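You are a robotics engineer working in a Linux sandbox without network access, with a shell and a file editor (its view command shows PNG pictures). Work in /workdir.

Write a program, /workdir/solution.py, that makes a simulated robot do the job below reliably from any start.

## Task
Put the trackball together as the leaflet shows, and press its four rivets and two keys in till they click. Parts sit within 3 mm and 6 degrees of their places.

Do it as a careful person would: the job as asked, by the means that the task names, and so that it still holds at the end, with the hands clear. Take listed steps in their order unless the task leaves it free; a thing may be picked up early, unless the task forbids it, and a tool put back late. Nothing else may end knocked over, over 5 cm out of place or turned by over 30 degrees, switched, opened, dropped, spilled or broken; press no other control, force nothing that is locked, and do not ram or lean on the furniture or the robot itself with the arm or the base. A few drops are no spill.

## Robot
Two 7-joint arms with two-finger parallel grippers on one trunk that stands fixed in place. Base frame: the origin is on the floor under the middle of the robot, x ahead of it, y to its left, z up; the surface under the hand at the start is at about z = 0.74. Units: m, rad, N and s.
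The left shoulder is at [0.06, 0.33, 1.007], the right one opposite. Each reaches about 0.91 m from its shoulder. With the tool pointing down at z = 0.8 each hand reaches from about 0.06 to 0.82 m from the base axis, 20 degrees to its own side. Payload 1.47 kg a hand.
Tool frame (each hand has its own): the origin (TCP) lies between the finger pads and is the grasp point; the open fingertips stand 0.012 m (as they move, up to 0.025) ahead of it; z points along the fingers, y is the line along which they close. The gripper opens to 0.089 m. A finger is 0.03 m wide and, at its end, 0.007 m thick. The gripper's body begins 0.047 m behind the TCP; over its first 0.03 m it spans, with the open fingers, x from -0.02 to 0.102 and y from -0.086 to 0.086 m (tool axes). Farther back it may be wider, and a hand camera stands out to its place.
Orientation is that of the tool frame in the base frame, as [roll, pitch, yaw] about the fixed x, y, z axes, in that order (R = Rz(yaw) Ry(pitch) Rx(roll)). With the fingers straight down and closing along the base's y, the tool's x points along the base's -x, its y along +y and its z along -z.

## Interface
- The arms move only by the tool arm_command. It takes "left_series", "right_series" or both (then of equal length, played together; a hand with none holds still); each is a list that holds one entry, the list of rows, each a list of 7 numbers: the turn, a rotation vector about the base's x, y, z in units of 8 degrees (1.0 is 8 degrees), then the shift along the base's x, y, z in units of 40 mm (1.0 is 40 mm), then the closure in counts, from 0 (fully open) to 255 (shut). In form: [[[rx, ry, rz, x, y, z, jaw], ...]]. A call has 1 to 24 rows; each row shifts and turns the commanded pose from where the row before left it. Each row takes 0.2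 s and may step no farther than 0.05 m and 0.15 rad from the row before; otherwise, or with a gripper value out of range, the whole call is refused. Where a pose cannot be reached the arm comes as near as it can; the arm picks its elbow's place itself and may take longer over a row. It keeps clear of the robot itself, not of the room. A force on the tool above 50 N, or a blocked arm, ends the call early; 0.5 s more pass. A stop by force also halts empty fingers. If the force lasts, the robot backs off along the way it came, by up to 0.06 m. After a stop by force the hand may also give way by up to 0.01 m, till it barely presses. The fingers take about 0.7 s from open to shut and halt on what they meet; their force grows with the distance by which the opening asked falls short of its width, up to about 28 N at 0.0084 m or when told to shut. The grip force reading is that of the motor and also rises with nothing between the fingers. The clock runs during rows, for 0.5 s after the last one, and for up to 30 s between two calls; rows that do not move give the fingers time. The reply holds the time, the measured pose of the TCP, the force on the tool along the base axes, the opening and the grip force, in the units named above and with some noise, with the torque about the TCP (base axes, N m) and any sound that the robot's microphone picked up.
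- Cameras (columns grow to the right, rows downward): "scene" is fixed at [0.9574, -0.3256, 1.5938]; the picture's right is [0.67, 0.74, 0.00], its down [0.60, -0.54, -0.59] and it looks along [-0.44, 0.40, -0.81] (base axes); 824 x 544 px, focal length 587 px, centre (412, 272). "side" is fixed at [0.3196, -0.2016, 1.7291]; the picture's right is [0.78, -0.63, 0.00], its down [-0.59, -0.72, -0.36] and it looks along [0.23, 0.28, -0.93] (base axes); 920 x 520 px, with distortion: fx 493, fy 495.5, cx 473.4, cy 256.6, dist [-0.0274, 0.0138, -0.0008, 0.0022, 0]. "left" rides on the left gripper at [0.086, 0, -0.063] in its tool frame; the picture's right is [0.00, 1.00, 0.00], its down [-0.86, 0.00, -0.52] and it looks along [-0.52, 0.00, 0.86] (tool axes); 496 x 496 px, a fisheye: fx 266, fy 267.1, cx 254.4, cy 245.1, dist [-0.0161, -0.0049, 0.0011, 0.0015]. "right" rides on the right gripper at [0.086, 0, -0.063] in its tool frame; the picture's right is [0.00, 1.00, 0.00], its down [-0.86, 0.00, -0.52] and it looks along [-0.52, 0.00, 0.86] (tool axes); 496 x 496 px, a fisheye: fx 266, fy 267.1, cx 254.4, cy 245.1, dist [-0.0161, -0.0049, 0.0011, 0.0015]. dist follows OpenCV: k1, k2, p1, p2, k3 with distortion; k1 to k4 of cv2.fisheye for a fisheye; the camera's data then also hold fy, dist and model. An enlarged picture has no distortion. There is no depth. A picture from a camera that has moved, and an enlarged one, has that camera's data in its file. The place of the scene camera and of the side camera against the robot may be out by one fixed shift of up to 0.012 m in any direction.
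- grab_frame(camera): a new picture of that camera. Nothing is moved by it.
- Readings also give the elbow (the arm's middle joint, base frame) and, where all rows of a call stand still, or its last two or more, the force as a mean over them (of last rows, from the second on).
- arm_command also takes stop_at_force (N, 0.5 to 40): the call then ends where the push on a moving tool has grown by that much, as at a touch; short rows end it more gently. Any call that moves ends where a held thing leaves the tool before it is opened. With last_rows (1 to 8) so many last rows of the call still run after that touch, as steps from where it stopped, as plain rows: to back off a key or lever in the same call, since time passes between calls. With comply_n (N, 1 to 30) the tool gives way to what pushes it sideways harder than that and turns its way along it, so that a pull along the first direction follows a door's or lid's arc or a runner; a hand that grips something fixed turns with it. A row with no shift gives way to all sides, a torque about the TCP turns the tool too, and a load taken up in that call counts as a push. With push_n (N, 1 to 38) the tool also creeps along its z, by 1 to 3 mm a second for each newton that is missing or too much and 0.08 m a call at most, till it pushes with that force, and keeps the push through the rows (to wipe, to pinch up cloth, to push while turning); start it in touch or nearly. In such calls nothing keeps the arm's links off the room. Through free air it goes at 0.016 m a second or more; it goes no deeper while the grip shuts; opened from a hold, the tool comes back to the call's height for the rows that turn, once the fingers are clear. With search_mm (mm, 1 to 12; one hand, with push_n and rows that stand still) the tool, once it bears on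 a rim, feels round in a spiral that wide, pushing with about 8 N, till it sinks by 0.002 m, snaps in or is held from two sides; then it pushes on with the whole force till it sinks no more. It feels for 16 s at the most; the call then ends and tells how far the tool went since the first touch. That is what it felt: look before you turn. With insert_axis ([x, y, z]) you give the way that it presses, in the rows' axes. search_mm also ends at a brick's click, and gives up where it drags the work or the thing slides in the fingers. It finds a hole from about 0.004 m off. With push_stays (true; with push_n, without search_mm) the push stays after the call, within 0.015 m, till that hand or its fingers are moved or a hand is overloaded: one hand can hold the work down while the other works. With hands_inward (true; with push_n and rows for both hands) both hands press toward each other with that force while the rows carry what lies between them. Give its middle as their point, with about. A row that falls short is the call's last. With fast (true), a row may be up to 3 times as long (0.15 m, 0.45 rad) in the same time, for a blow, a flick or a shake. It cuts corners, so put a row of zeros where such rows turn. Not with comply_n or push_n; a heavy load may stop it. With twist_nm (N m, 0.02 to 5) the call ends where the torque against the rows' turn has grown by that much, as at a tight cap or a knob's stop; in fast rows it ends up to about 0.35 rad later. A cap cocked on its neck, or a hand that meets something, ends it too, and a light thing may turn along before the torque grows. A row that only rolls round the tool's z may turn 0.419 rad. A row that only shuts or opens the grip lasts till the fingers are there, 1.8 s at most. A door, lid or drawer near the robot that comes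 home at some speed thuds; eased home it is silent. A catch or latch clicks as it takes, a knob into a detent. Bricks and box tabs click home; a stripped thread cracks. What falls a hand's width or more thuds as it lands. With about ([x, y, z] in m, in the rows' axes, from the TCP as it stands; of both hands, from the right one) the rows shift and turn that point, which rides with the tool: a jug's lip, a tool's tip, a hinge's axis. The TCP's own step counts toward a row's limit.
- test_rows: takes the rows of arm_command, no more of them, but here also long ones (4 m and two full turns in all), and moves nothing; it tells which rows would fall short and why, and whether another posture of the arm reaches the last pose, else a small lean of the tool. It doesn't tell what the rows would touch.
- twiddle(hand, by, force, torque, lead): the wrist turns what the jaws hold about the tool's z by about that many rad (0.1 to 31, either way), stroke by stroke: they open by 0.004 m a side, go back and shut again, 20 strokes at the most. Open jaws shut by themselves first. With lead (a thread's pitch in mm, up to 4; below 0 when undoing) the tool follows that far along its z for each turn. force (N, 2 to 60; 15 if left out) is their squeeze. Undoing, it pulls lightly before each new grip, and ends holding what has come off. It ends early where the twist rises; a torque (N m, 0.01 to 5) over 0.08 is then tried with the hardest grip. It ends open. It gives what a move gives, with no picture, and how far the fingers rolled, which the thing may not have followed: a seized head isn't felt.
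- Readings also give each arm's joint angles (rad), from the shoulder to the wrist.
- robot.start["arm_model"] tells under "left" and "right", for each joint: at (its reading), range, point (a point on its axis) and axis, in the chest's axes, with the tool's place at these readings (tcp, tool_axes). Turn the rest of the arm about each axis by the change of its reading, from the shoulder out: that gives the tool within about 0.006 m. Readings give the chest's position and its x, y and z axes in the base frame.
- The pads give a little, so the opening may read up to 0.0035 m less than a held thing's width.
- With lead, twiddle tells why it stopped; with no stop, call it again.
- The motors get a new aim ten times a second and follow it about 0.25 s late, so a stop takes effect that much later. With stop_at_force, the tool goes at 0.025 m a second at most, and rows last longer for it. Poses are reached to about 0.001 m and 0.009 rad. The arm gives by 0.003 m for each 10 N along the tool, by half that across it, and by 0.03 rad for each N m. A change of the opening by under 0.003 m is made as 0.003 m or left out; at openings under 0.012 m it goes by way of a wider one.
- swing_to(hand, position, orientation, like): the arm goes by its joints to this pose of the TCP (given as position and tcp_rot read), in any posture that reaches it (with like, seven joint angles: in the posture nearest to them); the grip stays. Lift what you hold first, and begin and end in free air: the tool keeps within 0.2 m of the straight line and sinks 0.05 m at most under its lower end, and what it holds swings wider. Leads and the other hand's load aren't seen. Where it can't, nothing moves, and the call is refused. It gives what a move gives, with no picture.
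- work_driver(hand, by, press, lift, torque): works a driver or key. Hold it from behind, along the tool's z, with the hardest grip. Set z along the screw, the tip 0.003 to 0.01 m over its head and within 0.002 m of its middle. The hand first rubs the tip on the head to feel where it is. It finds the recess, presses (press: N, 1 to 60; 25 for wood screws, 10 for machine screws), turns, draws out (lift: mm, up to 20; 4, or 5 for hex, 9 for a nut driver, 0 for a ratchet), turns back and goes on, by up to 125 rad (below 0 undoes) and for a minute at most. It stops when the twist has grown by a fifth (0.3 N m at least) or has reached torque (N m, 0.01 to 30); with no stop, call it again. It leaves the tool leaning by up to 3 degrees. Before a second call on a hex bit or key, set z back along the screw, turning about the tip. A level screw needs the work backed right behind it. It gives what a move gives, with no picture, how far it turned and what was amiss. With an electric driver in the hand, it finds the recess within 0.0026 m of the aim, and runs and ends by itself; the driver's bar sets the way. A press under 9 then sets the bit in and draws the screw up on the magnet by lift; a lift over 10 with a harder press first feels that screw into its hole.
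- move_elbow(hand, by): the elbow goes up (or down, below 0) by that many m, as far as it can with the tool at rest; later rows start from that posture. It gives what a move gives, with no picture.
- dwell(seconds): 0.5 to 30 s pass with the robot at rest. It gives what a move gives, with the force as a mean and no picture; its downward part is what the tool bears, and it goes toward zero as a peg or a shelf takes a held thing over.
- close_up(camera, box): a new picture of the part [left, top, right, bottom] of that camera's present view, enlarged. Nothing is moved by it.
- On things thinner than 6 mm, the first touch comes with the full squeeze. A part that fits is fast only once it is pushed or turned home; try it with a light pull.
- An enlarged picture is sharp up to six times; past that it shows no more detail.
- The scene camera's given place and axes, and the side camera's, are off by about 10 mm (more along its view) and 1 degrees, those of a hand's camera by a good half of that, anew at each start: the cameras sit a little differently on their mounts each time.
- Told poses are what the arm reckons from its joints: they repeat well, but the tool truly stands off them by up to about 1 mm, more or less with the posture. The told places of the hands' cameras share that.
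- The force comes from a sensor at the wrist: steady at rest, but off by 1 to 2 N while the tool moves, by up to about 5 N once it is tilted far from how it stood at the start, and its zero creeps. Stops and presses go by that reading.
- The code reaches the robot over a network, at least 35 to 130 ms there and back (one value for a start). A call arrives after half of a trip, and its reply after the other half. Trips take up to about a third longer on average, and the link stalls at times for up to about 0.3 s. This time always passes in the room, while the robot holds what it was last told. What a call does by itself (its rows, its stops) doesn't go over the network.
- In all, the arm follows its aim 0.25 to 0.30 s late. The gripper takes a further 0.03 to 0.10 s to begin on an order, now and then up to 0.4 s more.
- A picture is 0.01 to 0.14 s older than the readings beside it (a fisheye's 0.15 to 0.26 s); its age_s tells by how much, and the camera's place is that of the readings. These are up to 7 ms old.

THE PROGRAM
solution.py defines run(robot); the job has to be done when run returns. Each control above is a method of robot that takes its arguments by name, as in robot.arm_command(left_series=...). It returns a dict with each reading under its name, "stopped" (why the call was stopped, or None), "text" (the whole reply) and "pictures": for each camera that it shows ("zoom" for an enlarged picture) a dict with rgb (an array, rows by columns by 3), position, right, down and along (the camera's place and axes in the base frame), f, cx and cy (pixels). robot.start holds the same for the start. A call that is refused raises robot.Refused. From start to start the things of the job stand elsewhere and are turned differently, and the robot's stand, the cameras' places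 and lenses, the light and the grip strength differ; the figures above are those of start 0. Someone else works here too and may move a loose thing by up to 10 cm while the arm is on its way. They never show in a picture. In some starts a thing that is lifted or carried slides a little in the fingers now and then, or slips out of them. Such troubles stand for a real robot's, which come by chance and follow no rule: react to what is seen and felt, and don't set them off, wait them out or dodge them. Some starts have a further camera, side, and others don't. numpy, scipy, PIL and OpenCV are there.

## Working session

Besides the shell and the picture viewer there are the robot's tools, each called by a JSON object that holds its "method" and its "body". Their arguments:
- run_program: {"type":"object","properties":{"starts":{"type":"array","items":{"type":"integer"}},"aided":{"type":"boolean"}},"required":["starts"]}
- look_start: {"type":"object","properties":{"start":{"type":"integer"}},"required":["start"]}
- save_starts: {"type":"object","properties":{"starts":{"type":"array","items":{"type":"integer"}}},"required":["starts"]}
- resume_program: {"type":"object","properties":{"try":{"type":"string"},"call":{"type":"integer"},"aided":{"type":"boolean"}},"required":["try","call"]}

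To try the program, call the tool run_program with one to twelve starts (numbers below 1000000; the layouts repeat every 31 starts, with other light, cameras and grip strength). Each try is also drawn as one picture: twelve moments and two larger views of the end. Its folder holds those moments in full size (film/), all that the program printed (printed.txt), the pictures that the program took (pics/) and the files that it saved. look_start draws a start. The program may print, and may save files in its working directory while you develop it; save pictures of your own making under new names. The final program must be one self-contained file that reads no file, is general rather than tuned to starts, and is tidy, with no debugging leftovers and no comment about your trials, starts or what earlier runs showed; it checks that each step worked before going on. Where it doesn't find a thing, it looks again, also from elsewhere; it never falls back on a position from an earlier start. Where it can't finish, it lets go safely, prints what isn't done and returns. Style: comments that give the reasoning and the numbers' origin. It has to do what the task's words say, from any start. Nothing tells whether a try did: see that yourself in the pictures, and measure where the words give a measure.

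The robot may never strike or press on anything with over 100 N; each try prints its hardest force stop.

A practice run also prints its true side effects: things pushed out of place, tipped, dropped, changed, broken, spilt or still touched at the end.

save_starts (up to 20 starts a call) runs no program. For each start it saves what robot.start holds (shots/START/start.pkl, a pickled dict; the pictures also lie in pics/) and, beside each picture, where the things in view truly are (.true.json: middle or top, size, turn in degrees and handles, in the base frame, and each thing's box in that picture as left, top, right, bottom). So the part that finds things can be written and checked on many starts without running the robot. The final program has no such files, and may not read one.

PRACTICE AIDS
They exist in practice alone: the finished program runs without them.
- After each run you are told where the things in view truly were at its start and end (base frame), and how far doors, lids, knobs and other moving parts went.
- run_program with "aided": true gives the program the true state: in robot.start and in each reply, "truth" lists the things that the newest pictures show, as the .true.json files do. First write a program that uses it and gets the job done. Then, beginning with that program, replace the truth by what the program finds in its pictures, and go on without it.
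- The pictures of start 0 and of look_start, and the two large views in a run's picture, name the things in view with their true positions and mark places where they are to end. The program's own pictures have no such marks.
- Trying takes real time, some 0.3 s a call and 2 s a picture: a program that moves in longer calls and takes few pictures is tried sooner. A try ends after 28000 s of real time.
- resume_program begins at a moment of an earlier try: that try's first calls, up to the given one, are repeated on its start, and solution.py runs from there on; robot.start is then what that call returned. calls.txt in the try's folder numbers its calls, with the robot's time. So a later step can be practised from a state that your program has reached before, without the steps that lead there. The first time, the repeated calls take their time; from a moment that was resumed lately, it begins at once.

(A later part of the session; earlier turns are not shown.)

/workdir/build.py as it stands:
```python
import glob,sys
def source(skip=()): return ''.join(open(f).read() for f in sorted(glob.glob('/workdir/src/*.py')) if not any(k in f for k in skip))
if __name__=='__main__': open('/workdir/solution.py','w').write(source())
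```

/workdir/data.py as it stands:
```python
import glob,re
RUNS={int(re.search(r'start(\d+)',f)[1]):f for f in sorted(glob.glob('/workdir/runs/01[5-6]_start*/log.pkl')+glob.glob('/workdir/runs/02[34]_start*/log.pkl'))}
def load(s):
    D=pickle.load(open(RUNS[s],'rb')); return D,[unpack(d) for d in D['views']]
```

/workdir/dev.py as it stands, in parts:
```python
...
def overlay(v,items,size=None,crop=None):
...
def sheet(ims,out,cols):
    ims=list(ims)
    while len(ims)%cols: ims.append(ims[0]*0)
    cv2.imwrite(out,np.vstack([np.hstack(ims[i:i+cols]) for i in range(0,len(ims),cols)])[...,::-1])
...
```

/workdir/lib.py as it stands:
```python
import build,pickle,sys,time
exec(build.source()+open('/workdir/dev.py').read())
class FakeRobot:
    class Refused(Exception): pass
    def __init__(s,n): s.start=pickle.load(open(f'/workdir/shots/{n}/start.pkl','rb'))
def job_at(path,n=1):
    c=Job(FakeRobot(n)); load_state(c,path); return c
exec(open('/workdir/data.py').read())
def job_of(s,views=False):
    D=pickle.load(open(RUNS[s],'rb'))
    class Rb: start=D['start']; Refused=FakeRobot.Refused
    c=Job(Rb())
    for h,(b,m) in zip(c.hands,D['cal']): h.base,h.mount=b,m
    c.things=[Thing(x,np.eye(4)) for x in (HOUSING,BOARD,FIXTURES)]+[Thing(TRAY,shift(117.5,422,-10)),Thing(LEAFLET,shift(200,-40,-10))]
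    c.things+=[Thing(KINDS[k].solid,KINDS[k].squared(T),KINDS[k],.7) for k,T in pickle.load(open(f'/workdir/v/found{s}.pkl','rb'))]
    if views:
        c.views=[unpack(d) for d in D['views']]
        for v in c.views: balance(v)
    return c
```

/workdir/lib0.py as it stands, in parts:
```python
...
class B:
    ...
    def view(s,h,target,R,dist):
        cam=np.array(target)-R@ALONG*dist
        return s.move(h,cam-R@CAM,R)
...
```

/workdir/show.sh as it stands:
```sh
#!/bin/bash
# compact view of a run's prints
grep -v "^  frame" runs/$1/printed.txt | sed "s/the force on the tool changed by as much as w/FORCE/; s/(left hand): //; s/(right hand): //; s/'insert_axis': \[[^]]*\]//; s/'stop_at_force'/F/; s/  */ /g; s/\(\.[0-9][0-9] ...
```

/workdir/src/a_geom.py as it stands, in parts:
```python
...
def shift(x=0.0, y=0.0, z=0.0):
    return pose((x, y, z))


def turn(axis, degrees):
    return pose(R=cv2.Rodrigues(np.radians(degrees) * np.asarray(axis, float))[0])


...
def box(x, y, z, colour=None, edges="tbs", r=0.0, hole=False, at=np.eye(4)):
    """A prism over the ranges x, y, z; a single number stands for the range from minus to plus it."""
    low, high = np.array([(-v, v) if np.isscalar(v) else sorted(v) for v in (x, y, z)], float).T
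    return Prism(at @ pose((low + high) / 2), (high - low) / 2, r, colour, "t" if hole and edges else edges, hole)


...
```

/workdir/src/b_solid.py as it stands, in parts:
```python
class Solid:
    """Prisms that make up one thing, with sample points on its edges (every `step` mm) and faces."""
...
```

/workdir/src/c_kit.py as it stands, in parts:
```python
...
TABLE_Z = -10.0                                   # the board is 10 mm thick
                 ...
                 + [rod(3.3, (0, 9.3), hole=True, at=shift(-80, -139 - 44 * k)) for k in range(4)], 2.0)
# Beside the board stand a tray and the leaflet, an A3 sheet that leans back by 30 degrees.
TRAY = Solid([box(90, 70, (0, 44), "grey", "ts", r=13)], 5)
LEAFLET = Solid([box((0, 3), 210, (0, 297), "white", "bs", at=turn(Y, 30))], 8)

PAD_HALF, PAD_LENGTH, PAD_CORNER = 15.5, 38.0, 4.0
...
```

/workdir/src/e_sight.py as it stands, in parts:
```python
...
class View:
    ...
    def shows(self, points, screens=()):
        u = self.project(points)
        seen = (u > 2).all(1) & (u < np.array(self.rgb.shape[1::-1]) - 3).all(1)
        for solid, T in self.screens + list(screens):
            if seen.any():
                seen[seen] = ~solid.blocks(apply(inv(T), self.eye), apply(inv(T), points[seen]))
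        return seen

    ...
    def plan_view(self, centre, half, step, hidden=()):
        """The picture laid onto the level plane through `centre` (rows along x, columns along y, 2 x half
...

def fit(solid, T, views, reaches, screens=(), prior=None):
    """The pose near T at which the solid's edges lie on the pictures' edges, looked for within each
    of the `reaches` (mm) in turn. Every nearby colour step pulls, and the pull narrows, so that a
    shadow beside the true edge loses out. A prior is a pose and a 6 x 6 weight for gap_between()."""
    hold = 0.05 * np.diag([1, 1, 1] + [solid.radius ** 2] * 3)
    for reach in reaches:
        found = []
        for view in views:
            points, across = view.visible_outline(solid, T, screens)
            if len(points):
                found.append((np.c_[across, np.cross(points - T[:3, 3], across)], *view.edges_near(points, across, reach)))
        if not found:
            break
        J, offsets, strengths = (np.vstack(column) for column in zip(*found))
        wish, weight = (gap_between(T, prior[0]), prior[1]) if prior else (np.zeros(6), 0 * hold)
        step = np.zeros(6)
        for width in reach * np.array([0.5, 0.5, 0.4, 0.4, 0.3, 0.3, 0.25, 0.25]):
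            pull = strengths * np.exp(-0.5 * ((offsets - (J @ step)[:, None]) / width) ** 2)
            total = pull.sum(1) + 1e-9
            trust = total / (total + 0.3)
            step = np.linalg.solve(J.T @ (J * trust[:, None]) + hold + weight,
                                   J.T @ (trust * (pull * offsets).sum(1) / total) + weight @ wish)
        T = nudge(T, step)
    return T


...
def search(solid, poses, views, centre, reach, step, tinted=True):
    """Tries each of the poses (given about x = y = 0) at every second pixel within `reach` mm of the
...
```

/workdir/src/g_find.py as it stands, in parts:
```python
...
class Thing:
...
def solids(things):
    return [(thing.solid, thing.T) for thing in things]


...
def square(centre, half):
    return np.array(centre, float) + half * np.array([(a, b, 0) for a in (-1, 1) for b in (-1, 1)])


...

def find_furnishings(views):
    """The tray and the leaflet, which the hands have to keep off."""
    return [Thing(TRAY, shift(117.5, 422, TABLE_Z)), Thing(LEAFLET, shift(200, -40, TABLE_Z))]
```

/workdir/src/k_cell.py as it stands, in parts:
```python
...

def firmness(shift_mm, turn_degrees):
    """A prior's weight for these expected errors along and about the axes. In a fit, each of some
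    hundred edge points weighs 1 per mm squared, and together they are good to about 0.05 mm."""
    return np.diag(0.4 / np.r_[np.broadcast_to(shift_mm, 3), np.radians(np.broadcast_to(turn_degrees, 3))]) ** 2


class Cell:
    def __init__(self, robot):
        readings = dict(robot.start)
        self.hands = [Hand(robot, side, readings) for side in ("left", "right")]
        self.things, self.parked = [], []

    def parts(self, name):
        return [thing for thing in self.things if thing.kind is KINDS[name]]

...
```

```bash
cd /workdir; ./show.sh 025_start1 330 | head -40
```

```text
lean 0.0
press [-0.51 0.27 -3.34] [-0.1, -0.8, 0.2] {'stopped': None, 'time_s': 1481.9}
press [ -0.31 0.17 -11.04] [-4.9, 2.0, 11.0] {'stopped': None, 'time_s': 1485.0}
press [ -0.21 0.17 -11.04] [-7.4, 3.2, 16.0] {'stopped': None, 'time_s': 1488.0}
press [ -0.06 -0.16 -10.84] [-9.4, 3.9, 22.3] {'stopped': None, 'time_s': 1491.1}
press [ 0.04 -0.26 -10.84] [-12.8, 5.8, 29.1] {'stopped': None, 'time_s': 1494.2}
press [ 0.54 -0.36 -10.74] [-17.0, 8.0, 37.4] {'stopped': None, 'time_s': 1497.2}
press [ 0.92 -0.46 -10.62] [-15.8, 8.5, 37.1] {'stopped': None, 'time_s': 1500.2}
time_s: 1500.2
left_position: [0.56, 0.05, 0.82]
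left_tcp_rot: [-3.14, 0.00, 3.13]
left_ft_force: [-15.8, 8.5, 37.1]
left_mean force: [-16.34, 8.69, 37.91]
left_torque: [0.33, 0.53, -0.07]
left_finger_gap: 0.0
left_grasp_force: 21.7
left_joint angles: [0.46, 0.49, 0.04, 1.78, -0.02, 0.85, -2.62]
left_elbow: [0.22, 0.24, 1.23]
right_position: [0.29, -0.43, 1.05]
right_tcp_rot: [-3.14, -0.00, 2.09]
right_ft_force: [-0.2, -0.3, -0.1]
right_mean force: [-0.29, -0.31, -0.04]
right_torque: [0.05, -0.01, -0.03]
right_finger_gap: 0.01
right_grasp_force: 0.0
right_joint angles: [-0.33, -0.76, -0.04, 2.43, -0.02, 1.47, -2.45]
right_elbow: [-0.09, -0.27, 1.25]
left joints allow a turn about the tool's z of: [1.04, -6.28]
chest position: [-0.00, 0.0, 1.00]
chest axes: [[1.0, 0.0, 0.00], [0.0, 1.0, -0.00], [-0.00, 0.00, 1.0]]
 inspect 0.16 [ 1.27 -0.4 8.29] pic 0
lean 0.0
 [1518.8] r {F: 3} row 6 the force on the tool changed by as much as [] tip [-61.04 -63.05 67.36] gap 0.0
press [0.19 0.06 2.75] [-0.3, -0.4, 0.2] {'stopped': "stopped in row 6 FORCEas asked; the commanded pose now lies on the row's line, as far along as the tool got", 'time_s': 1518.8, 'stopped in row 6 (right hand)': "the force on the tool changed by as much as was asked; the commanded pose now lies on the row's line, as far along
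 [1520.6] r {F: 10} row 6 the force on the tool changed by as much as [] tip [-60.87 -63.12 67.36] gap 0.0
press [0.56 0.07 3.01] [-0.5, -0.7, 1.2] {'stopped': "stopped in row 6 FORCEas asked; the commanded pose now lies on the row's line, as far along as the tool got", 'time_s': 1520.6, 'stopped in row 6 (right hand)': "the force on the tool changed by as much as was asked; the commanded pose now lies on the row's line, as far along
 [1522.8] r {F: 16} row 8 the force on the tool changed by as much as ['heard: snap'] tip [-61.37 -63.62 66.36] gap 0.0
press [ 0.06 -0.43 2.01] [-0.6, -0.7, 0.8] {'stopped': "stopped in row 8 FORCEas asked; the commanded pose now lies on the row's line, as far along as the tool got", 'time_s': 1522.8, 'heard': 'snap', 'stopped in row 8 (right hand)': "the force on the tool changed by as much as was asked; the commanded pose now lies on the row's
 [1525.5] r {F: 22} row 10 the force on the tool changed by as much as [] tip [-60.87 -63.12 66.46] gap 0.0
press [0.56 0.07 2.11] [-0.7, -0.7, 1.2] {'stopped': "stopped in row 10 FORCEas asked; the commanded pose now lies on the row's line, as far along as the tool got", 'time_s': 1525.5, 'stopped in row 10 (right hand)': "the force on the tool changed by as much as was asked; the commanded pose now lies on the row's line, as far alo
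```

View /workdir/runs/025_start1/steps0.png

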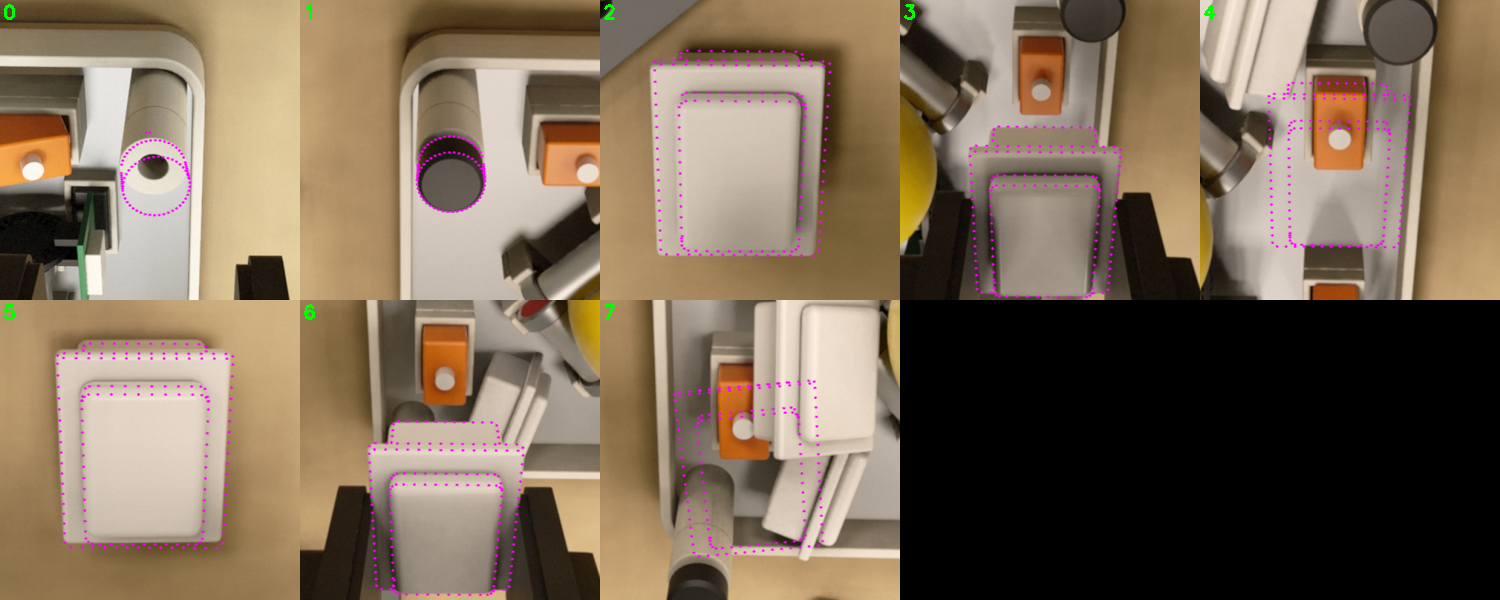

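```bash
cd /workdir; grep -E "^press|heard" runs/025_start1/printed.txt | cut -c1-110; grep -h "heard" runs/0*/printed.txt | cut -c1-200 | sed 's/the force on the tool changed by as much as//' | head -20; cat /tmp/a.txt /tmp/b.txt | awk '{print $1,$2,$3,$4}' | tr '\n' ';'
```

```text
press [-0.51  0.27 -3.34] [-0.1, -0.8, 0.2] {'stopped': None, 'time_s': 1481.9}
press [ -0.31   0.17 -11.04] [-4.9, 2.0, 11.0] {'stopped': None, 'time_s': 1485.0}
press [ -0.21   0.17 -11.04] [-7.4, 3.2, 16.0] {'stopped': None, 'time_s': 1488.0}
press [ -0.06  -0.16 -10.84] [-9.4, 3.9, 22.3] {'stopped': None, 'time_s': 1491.1}
press [  0.04  -0.26 -10.84] [-12.8, 5.8, 29.1] {'stopped': None, 'time_s': 1494.2}
press [  0.54  -0.36 -10.74] [-17.0, 8.0, 37.4] {'stopped': None, 'time_s': 1497.2}
press [  0.92  -0.46 -10.62] [-15.8, 8.5, 37.1] {'stopped': None, 'time_s': 1500.2}
press [0.19 0.06 2.75] [-0.3, -0.4, 0.2] {'stopped': "stopped in row 6 (right hand): the force on the tool cha
press [0.56 0.07 3.01] [-0.5, -0.7, 1.2] {'stopped': "stopped in row 6 (right hand): the force on the tool cha
    [1522.8] r {'stop_at_force': 16} row 8 (right hand): the force on the tool changed by as much as  ['heard:
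press [ 0.06 -0.43  2.01] [-0.6, -0.7, 0.8] {'stopped': "stopped in row 8 (right hand): the force on the tool 
press [0.56 0.07 2.11] [-0.7, -0.7, 1.2] {'stopped': "stopped in row 10 (right hand): the force on the tool ch
press [0.76 0.27 2.11] [-0.9, -0.7, 3.0] {'stopped': "stopped in row 12 (right hand): the force on the tool ch
press [1.5  0.72 2.67] [-0.4, -0.5, 3.1] {'stopped': "stopped in row 14 (right hand): the force on the tool ch
press [1.77 1.3  2.92] [-0.9, -0.6, 3.9] {'stopped': "stopped in row 14 (right hand): the force on the tool ch
    [1522.8] r {'stop_at_force': 16} row 8 (right hand):   ['heard: snap'] tip [-61.37 -63.62  66.36] gap 0.0
press [ 0.06 -0.43  2.01] [-0.6, -0.7, 0.8] {'stopped': "stopped in row 8 (right hand):  was asked; the commanded pose now lies on the row's line, as far alo
30 OK 19 83s;0 OK 17 39s;1 OK 18 53s;2 OK 16 28s;3 OK 18 60s;4 OK 21 59s;5 OK 21 62s;6 OK 18 36s;7 OK 16 32s;8 OK 18 70s;9 OK 19 48s;10 OK 17 37s;11 OK 16 39s;12 OK 19 61s;13 OK 16 43s;14 OK 18 48s;15 OK 19 78s;16 OK 17 55s;17 OK 20 66s;18 OK 21 76s;19 OK 17 45s;20 OK 17 38s;21 OK 17 49s;22 OK 17 39s;23 OK 20 84s;24 OK 16 35s;25 OK 18 69s;26 OK 18 79s;27 OK 20 54s;28 OK 17 52s;29 OK 18 45s;
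```

View /workdir/runs/022_start1/steps1.png

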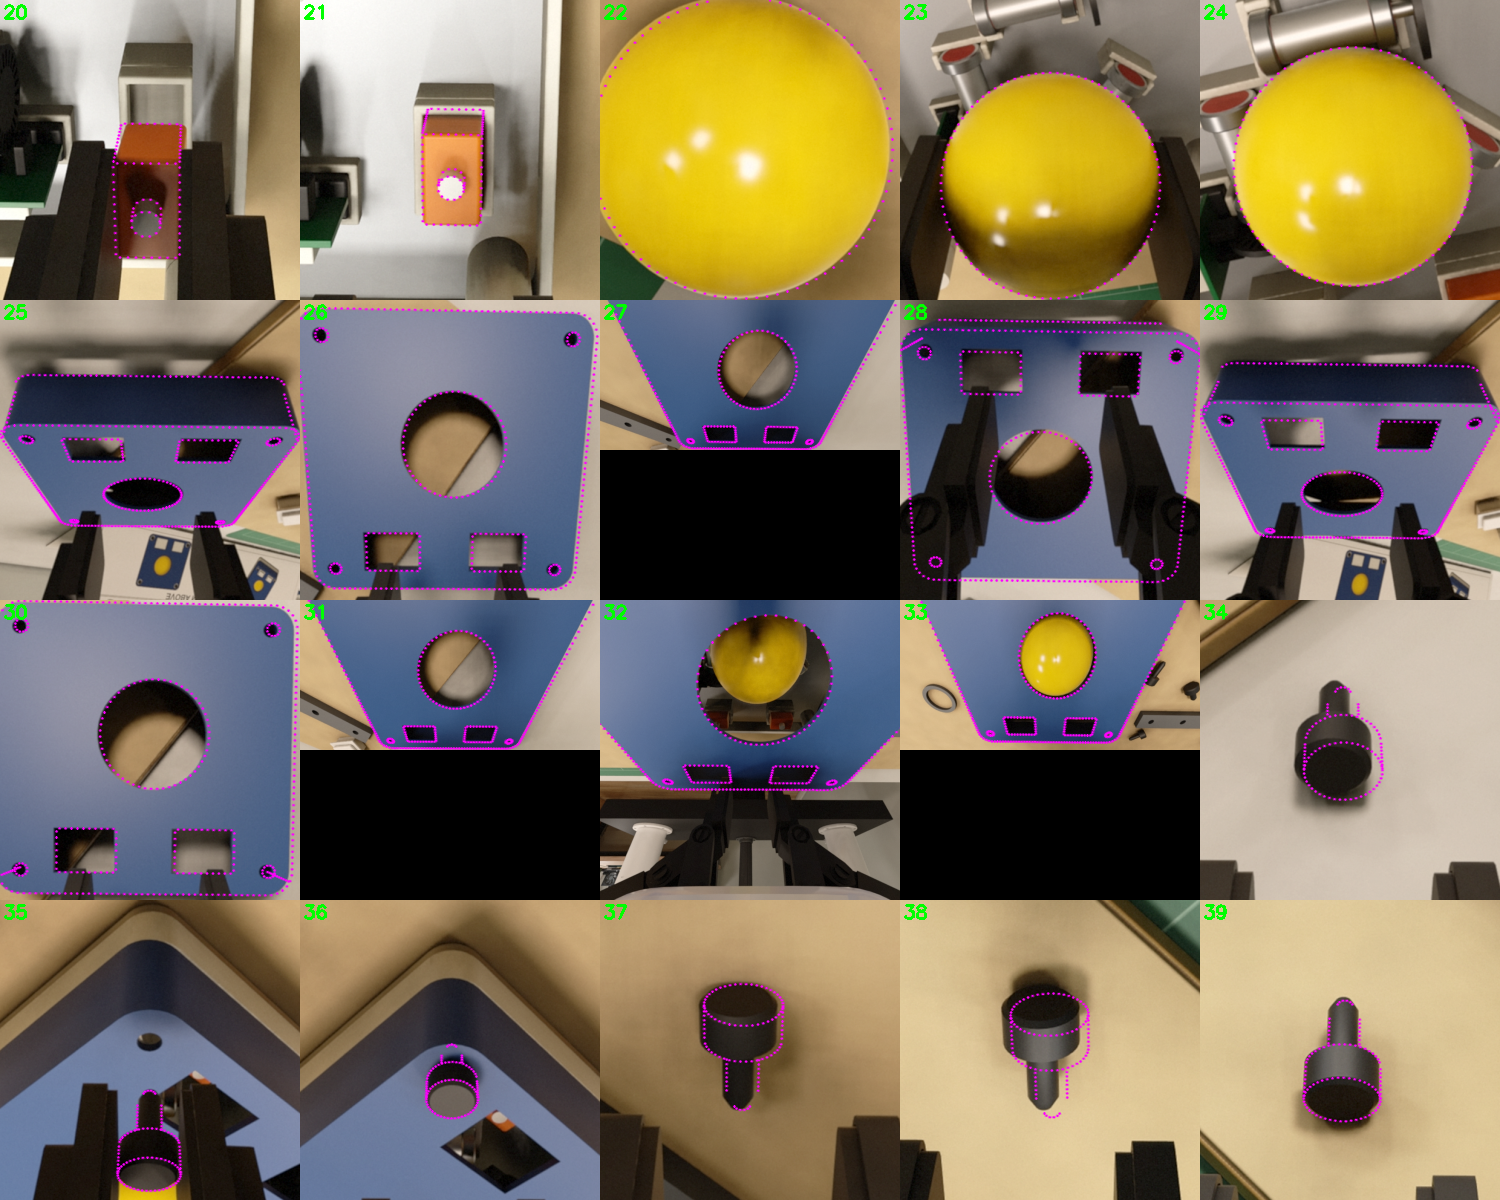

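```bash
cd /workdir
cat > t18.py <<'E'
from lib import *
ims=[]
for s in map(int,sys.argv[1:]):
    c=job_of(s,True)
    for k in (0,1,4,5):
        v=c.views[k]; im=overlay(v,[],None); h=380; im=cv2.resize(im,(400,h),interpolation=cv2.INTER_AREA); ims.append(im)
sheet(ims,'v/m0.png',4)
E
python3 t18.py 3 5 9
```

```text
(no output)
```

View /workdir/v/m0.png

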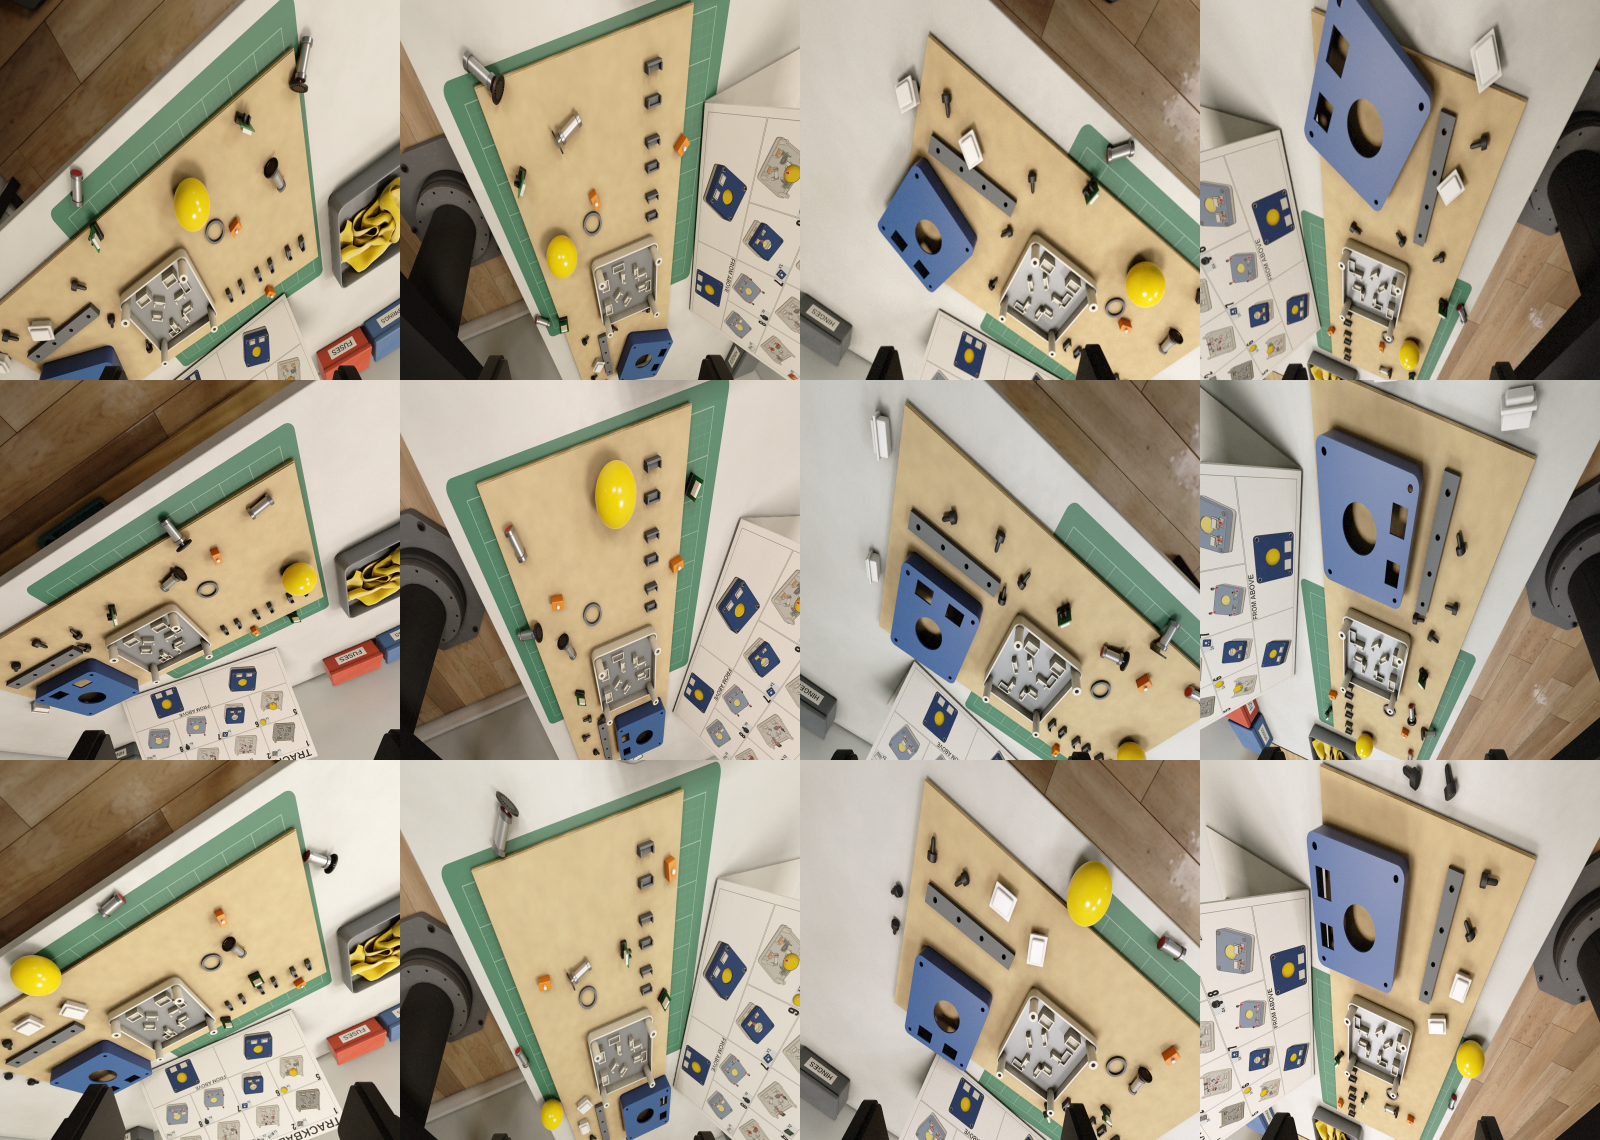

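```bash
cd /workdir; cat > t18.py <<'E'
from lib import *
ims=[]
for s in map(int,sys.argv[1:]):
    c=job_of(s,True)
    for k in (1,5):
        v=c.views[k]; p,cl=v.plan_view(np.array([220,50,-10.]),(100,400),1.0); im=np.clip(p,0,255).astype('u1').copy()
        for y in range(-300,451,50): cv2.line(im,(y+350,0),(y+350,10),(255,0,0)); cv2.putText(im,str(y),(y+350,22),0,.35,(255,0,0))
        for x in range(150,320,50): cv2.line(im,(0,x-120),(10,x-120),(255,0,0)); cv2.putText(im,str(x),(12,x-120),0,.35,(255,0,0))
        ims.append(im)
sheet(ims,'v/m0.png',2)
E
python3 t18.py 3 5 9 12 17
```

```text
(no output)
```

View /workdir/v/m0.png

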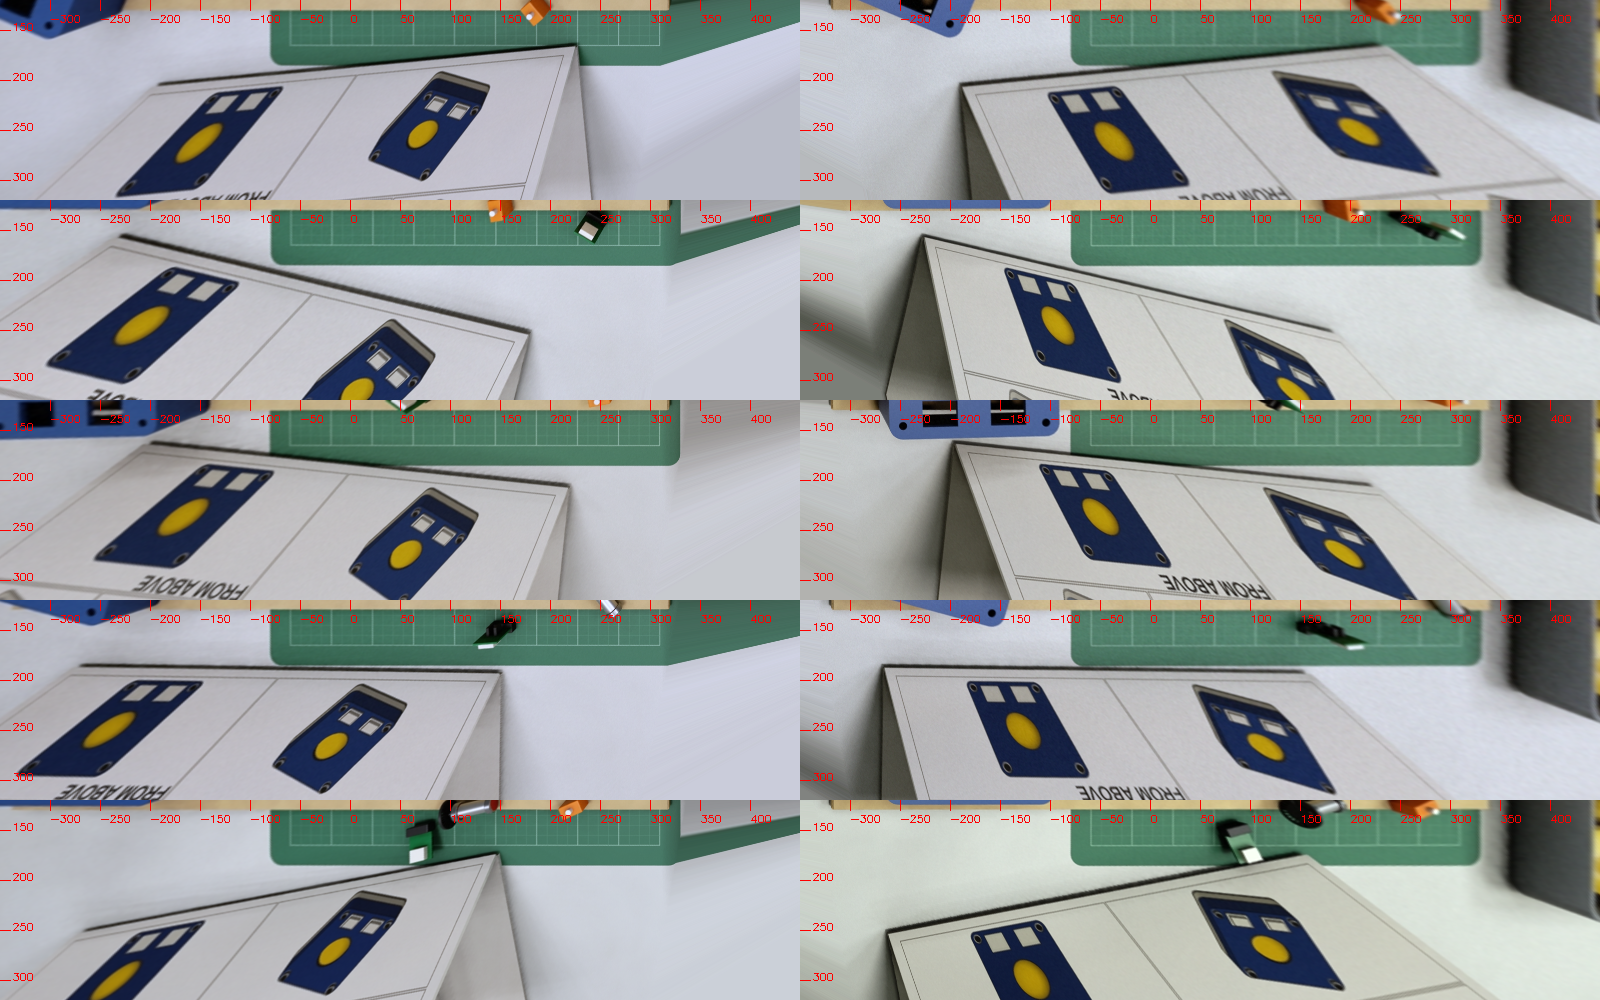

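```bash
cd /workdir; python3 - <<'E'
import re
p='src/c_kit.py'; s=open(p).read()
s=s.replace('''# Beside the board stand a tray and the leaflet, an A3 sheet that leans back by 30 degrees.
TRAY = Solid([box(90, 70, (0, 44), "grey", "ts", r=13)], 5)
LEAFLET = Solid([box((0, 3), 210, (0, 297), "white", "bs", at=turn(Y, 30))], 8)
''','''# Beside the board stand a tray and the leaflet, an A3 sheet that leans back by 30 degrees and whose
# foot throws a dark line on the table.
TRAY = Solid([box(90, 78, (0, 44), "grey", "ts", r=13)], 5)
LEAFLET = Solid([box((0, 3), 210, (0, 297), "white", "bs", at=turn(Y, 30))], 8)
LEAFLET_FOOT = Solid([box(1.5, 210, (0, 0.5), "black", "t")], 3)
''')
open(p,'w').write(s)
p='src/g_find.py'; s=open(p).read()
i=s.index('def find_furnishings')
s=s[:i]+'''def find_furnishings(views):
    """The tray, off the board's left end, and the leaflet, behind the board: the hands have to keep off them."""
    found, turns = [], np.array([shift(z=TABLE_Z) @ turn(Z, a) for a in np.arange(-20, 20.1, 0.7)])
    for solid, mark, centre in ((TRAY, TRAY, (100, 430, 30)), (LEAFLET, LEAFLET_FOOT, (235, 0, TABLE_Z))):
        centre = np.array(centre, float)
        showing = [view for view in views if view.shows(square(centre, 60)).sum() >= 2]
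        if showing:
            T = search(mark, turns, showing, centre, 95, 2.0, tinted=mark is not solid)[0][0]
            found.append(Thing(solid, fit(mark, T, showing, (6, 4, 3), (), (T, firmness((5, 5, 0.1), (0.1, 0.1, 2))))))
    return found
'''
open(p,'w').write(s)
# firmness moves to e_sight
p='src/k_cell.py'; s=open(p).read()
i=s.index('def firmness'); j=s.index('class Cell')
f=s[i:j]; s=s[:i]+s[j:]; open(p,'w').write(s)
p='src/e_sight.py'; s=open(p).read()
s=s.replace('def fit(solid',f+'def fit(solid'); open(p,'w').write(s)
E
cat > t17.py <<'E'
from lib import *
import resource
ims=[]; out={}
for s in map(int,sys.argv[1:]):
    c=job_of(s,True); t0=time.process_time(); F=find_furnishings(c.views); out[s]=[t.T for t in F]
    print(s,[(t.T[:2,3].round().tolist(),round(np.degrees(np.arctan2(t.T[1,0],t.T[0,0])),1)) for t in F],round(time.process_time()-t0,1),resource.getrusage(0).ru_maxrss//1024)
    pickle.dump(out[s],open(f'v/furn{s}.pkl','wb'))
    for k,cen,r in [(0,(117,422,30),130),(3,(117,422,30),130),(1,(200,100,0),220),(5,(200,-150,0),220)]:
        ims.append(overlay(c.views[k],solids(F),260,(np.array(cen,float),r)))
sheet(ims[:24],'v/m0.png',6)
E
python3 t17.py 3 5 9 12 17 6 $(seq 0 2) 4 7 8 10 11 13 14 15 16 $(seq 18 30)
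```

```text
3 [([117.0, 430.0], np.float64(0.2)), ([194.0, -90.0], np.float64(5.9))] 1.2 288
5 [([118.0, 431.0], np.float64(0.3)), ([226.0, 77.0], np.float64(-13.3))] 1.2 291
9 [([117.0, 430.0], np.float64(0.1)), ([185.0, 45.0], np.float64(-6.1))] 1.1 297
12 [([118.0, 430.0], np.float64(0.1)), ([187.0, 79.0], np.float64(-0.1))] 1.2 302
17 [([118.0, 430.0], np.float64(0.5)), ([185.0, 73.0], np.float64(10.5))] 1.2 320
6 [([117.0, 430.0], np.float64(0.2)), ([194.0, -45.0], np.float64(3.7))] 1.2 320
0 [([118.0, 431.0], np.float64(0.2)), ([181.0, 93.0], np.float64(-2.4))] 1.4 320
1 [([118.0, 430.0], np.float64(0.3)), ([190.0, 78.0], np.float64(1.4))] 1.3 323
2 [([117.0, 430.0], np.float64(0.2)), ([183.0, -87.0], np.float64(-0.1))] 1.1 326
4 [([117.0, 430.0], np.float64(0.2)), ([205.0, -97.0], np.float64(-1.0))] 1.4 332
7 [([117.0, 430.0], np.float64(0.2)), ([181.0, -81.0], np.float64(-7.3))] 1.2 347
8 [([117.0, 429.0], np.float64(0.1)), ([197.0, -56.0], np.float64(5.1))] 1.2 347
10 [([117.0, 430.0], np.float64(0.2)), ([197.0, -47.0], np.float64(2.9))] 1.2 358
11 [([116.0, 429.0], np.float64(0.2)), ([217.0, 82.0], np.float64(-5.3))] 1.3 358
13 [([118.0, 430.0], np.float64(0.1)), ([179.0, 91.0], np.float64(5.2))] 1.1 358
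14 [([117.0, 430.0], np.float64(0.7)), ([192.0, 78.0], np.float64(-2.2))] 1.1 358
15 [([117.0, 430.0], np.float64(0.2)), ([178.0, -90.0], np.float64(-2.7))] 1.0 358
16 [([116.0, 430.0], np.float64(0.2)), ([175.0, 59.0], np.float64(3.1))] 1.1 358
18 [([117.0, 430.0], np.float64(0.2)), ([173.0, -95.0], np.float64(2.1))] 1.0 358
19 [([117.0, 430.0], np.float64(0.2)), ([160.0, -83.0], np.float64(-7.7))] 1.0 358
20 [([117.0, 430.0], np.float64(0.3)), ([178.0, -91.0], np.float64(-13.8))] 1.1 358
21 [([117.0, 430.0], np.float64(0.2)), ([172.0, 89.0], np.float64(2.1))] 1.1 358
22 [([117.0, 431.0], np.float64(0.1)), ([225.0, 75.0], np.float64(-8.6))] 1.1 358
23 [([116.0, 429.0], np.float64(0.1)), ([183.0, -89.0], np.float64(-2.5))] 1.1 358
24 [([117.0, 430.0], np.float64(0.2)), ([220.0, -82.0], np.float64(8.2))] 1.1 358
25 [([118.0, 430.0], np.float64(0.2)), ([176.0, 80.0], np.float64(-1.6))] 1.1 364
26 [([117.0, 430.0], np.float64(0.2)), ([154.0, 51.0], np.float64(-2.8))] 1.0 369
27 [([117.0, 430.0], np.float64(0.2)), ([233.0, 68.0], np.float64(-14.2))] 1.0 374
28 [([117.0, 430.0], np.float64(0.2)), ([156.0, 89.0], np.float64(3.3))] 1.0 380
29 [([116.0, 430.0], np.float64(0.3)), ([180.0, -48.0], np.float64(-1.8))] 1.0 384
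30 [([117.0, 430.0], np.float64(0.2)), ([182.0, 76.0], np.float64(-0.2))] 1.1 384
```

View /workdir/v/m0.png

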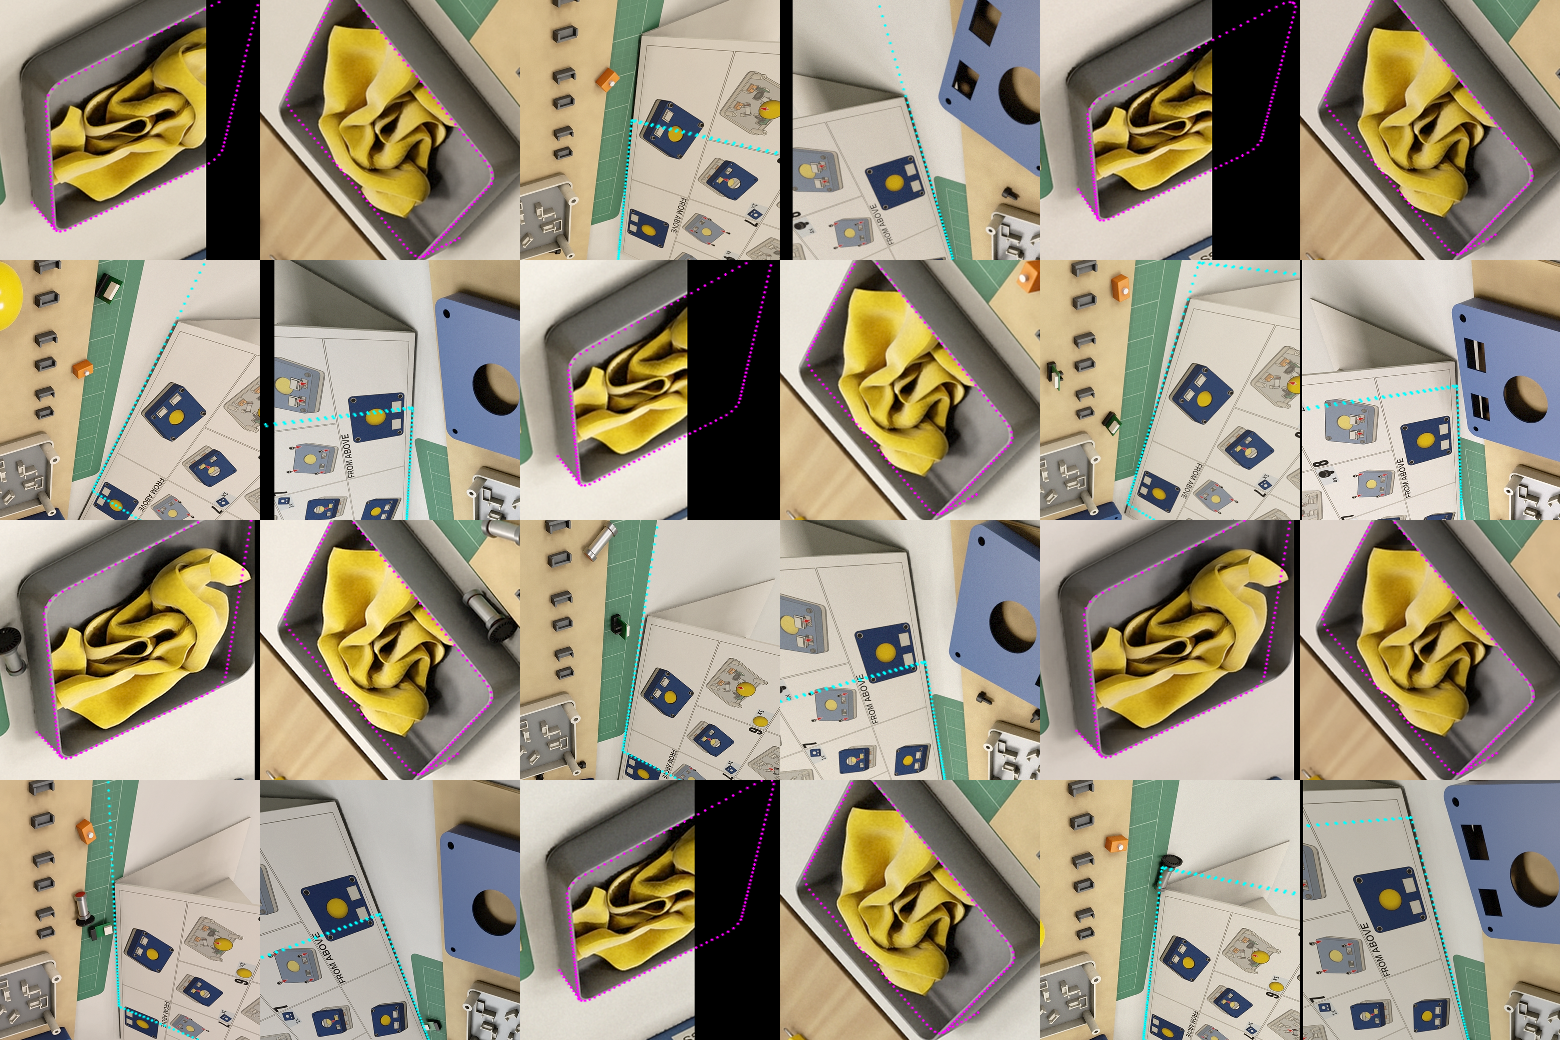

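```bash
cd /workdir; cat > t18.py <<'E'
from lib import *
ims=[]
c=job_of(12,True)
for z in (34,45,55):
    for k in (0,2,3,7):
        v=c.views[k]; p,cl=v.plan_view(np.array([110,440,float(z)]),(180,180),0.8); im=np.clip(p,0,255).astype('u1').copy()
        for y in range(320,581,20): u=int((y-440)/.8+180); cv2.line(im,(u,0),(u,360),(255,0,0) if y%100==0 else (0,160,255))
        for x in range(0,241,20): u=int((x-110)/.8+180); cv2.line(im,(0,u),(360,u),(255,0,0) if x%100==0 else (0,160,255))
        ims.append(cv2.addWeighted(im,.4,np.clip(p,0,255).astype('u1'),.6,0))
sheet(ims,'v/m0.png',4)
E
python3 t18.py
```

```text
(no output)
```

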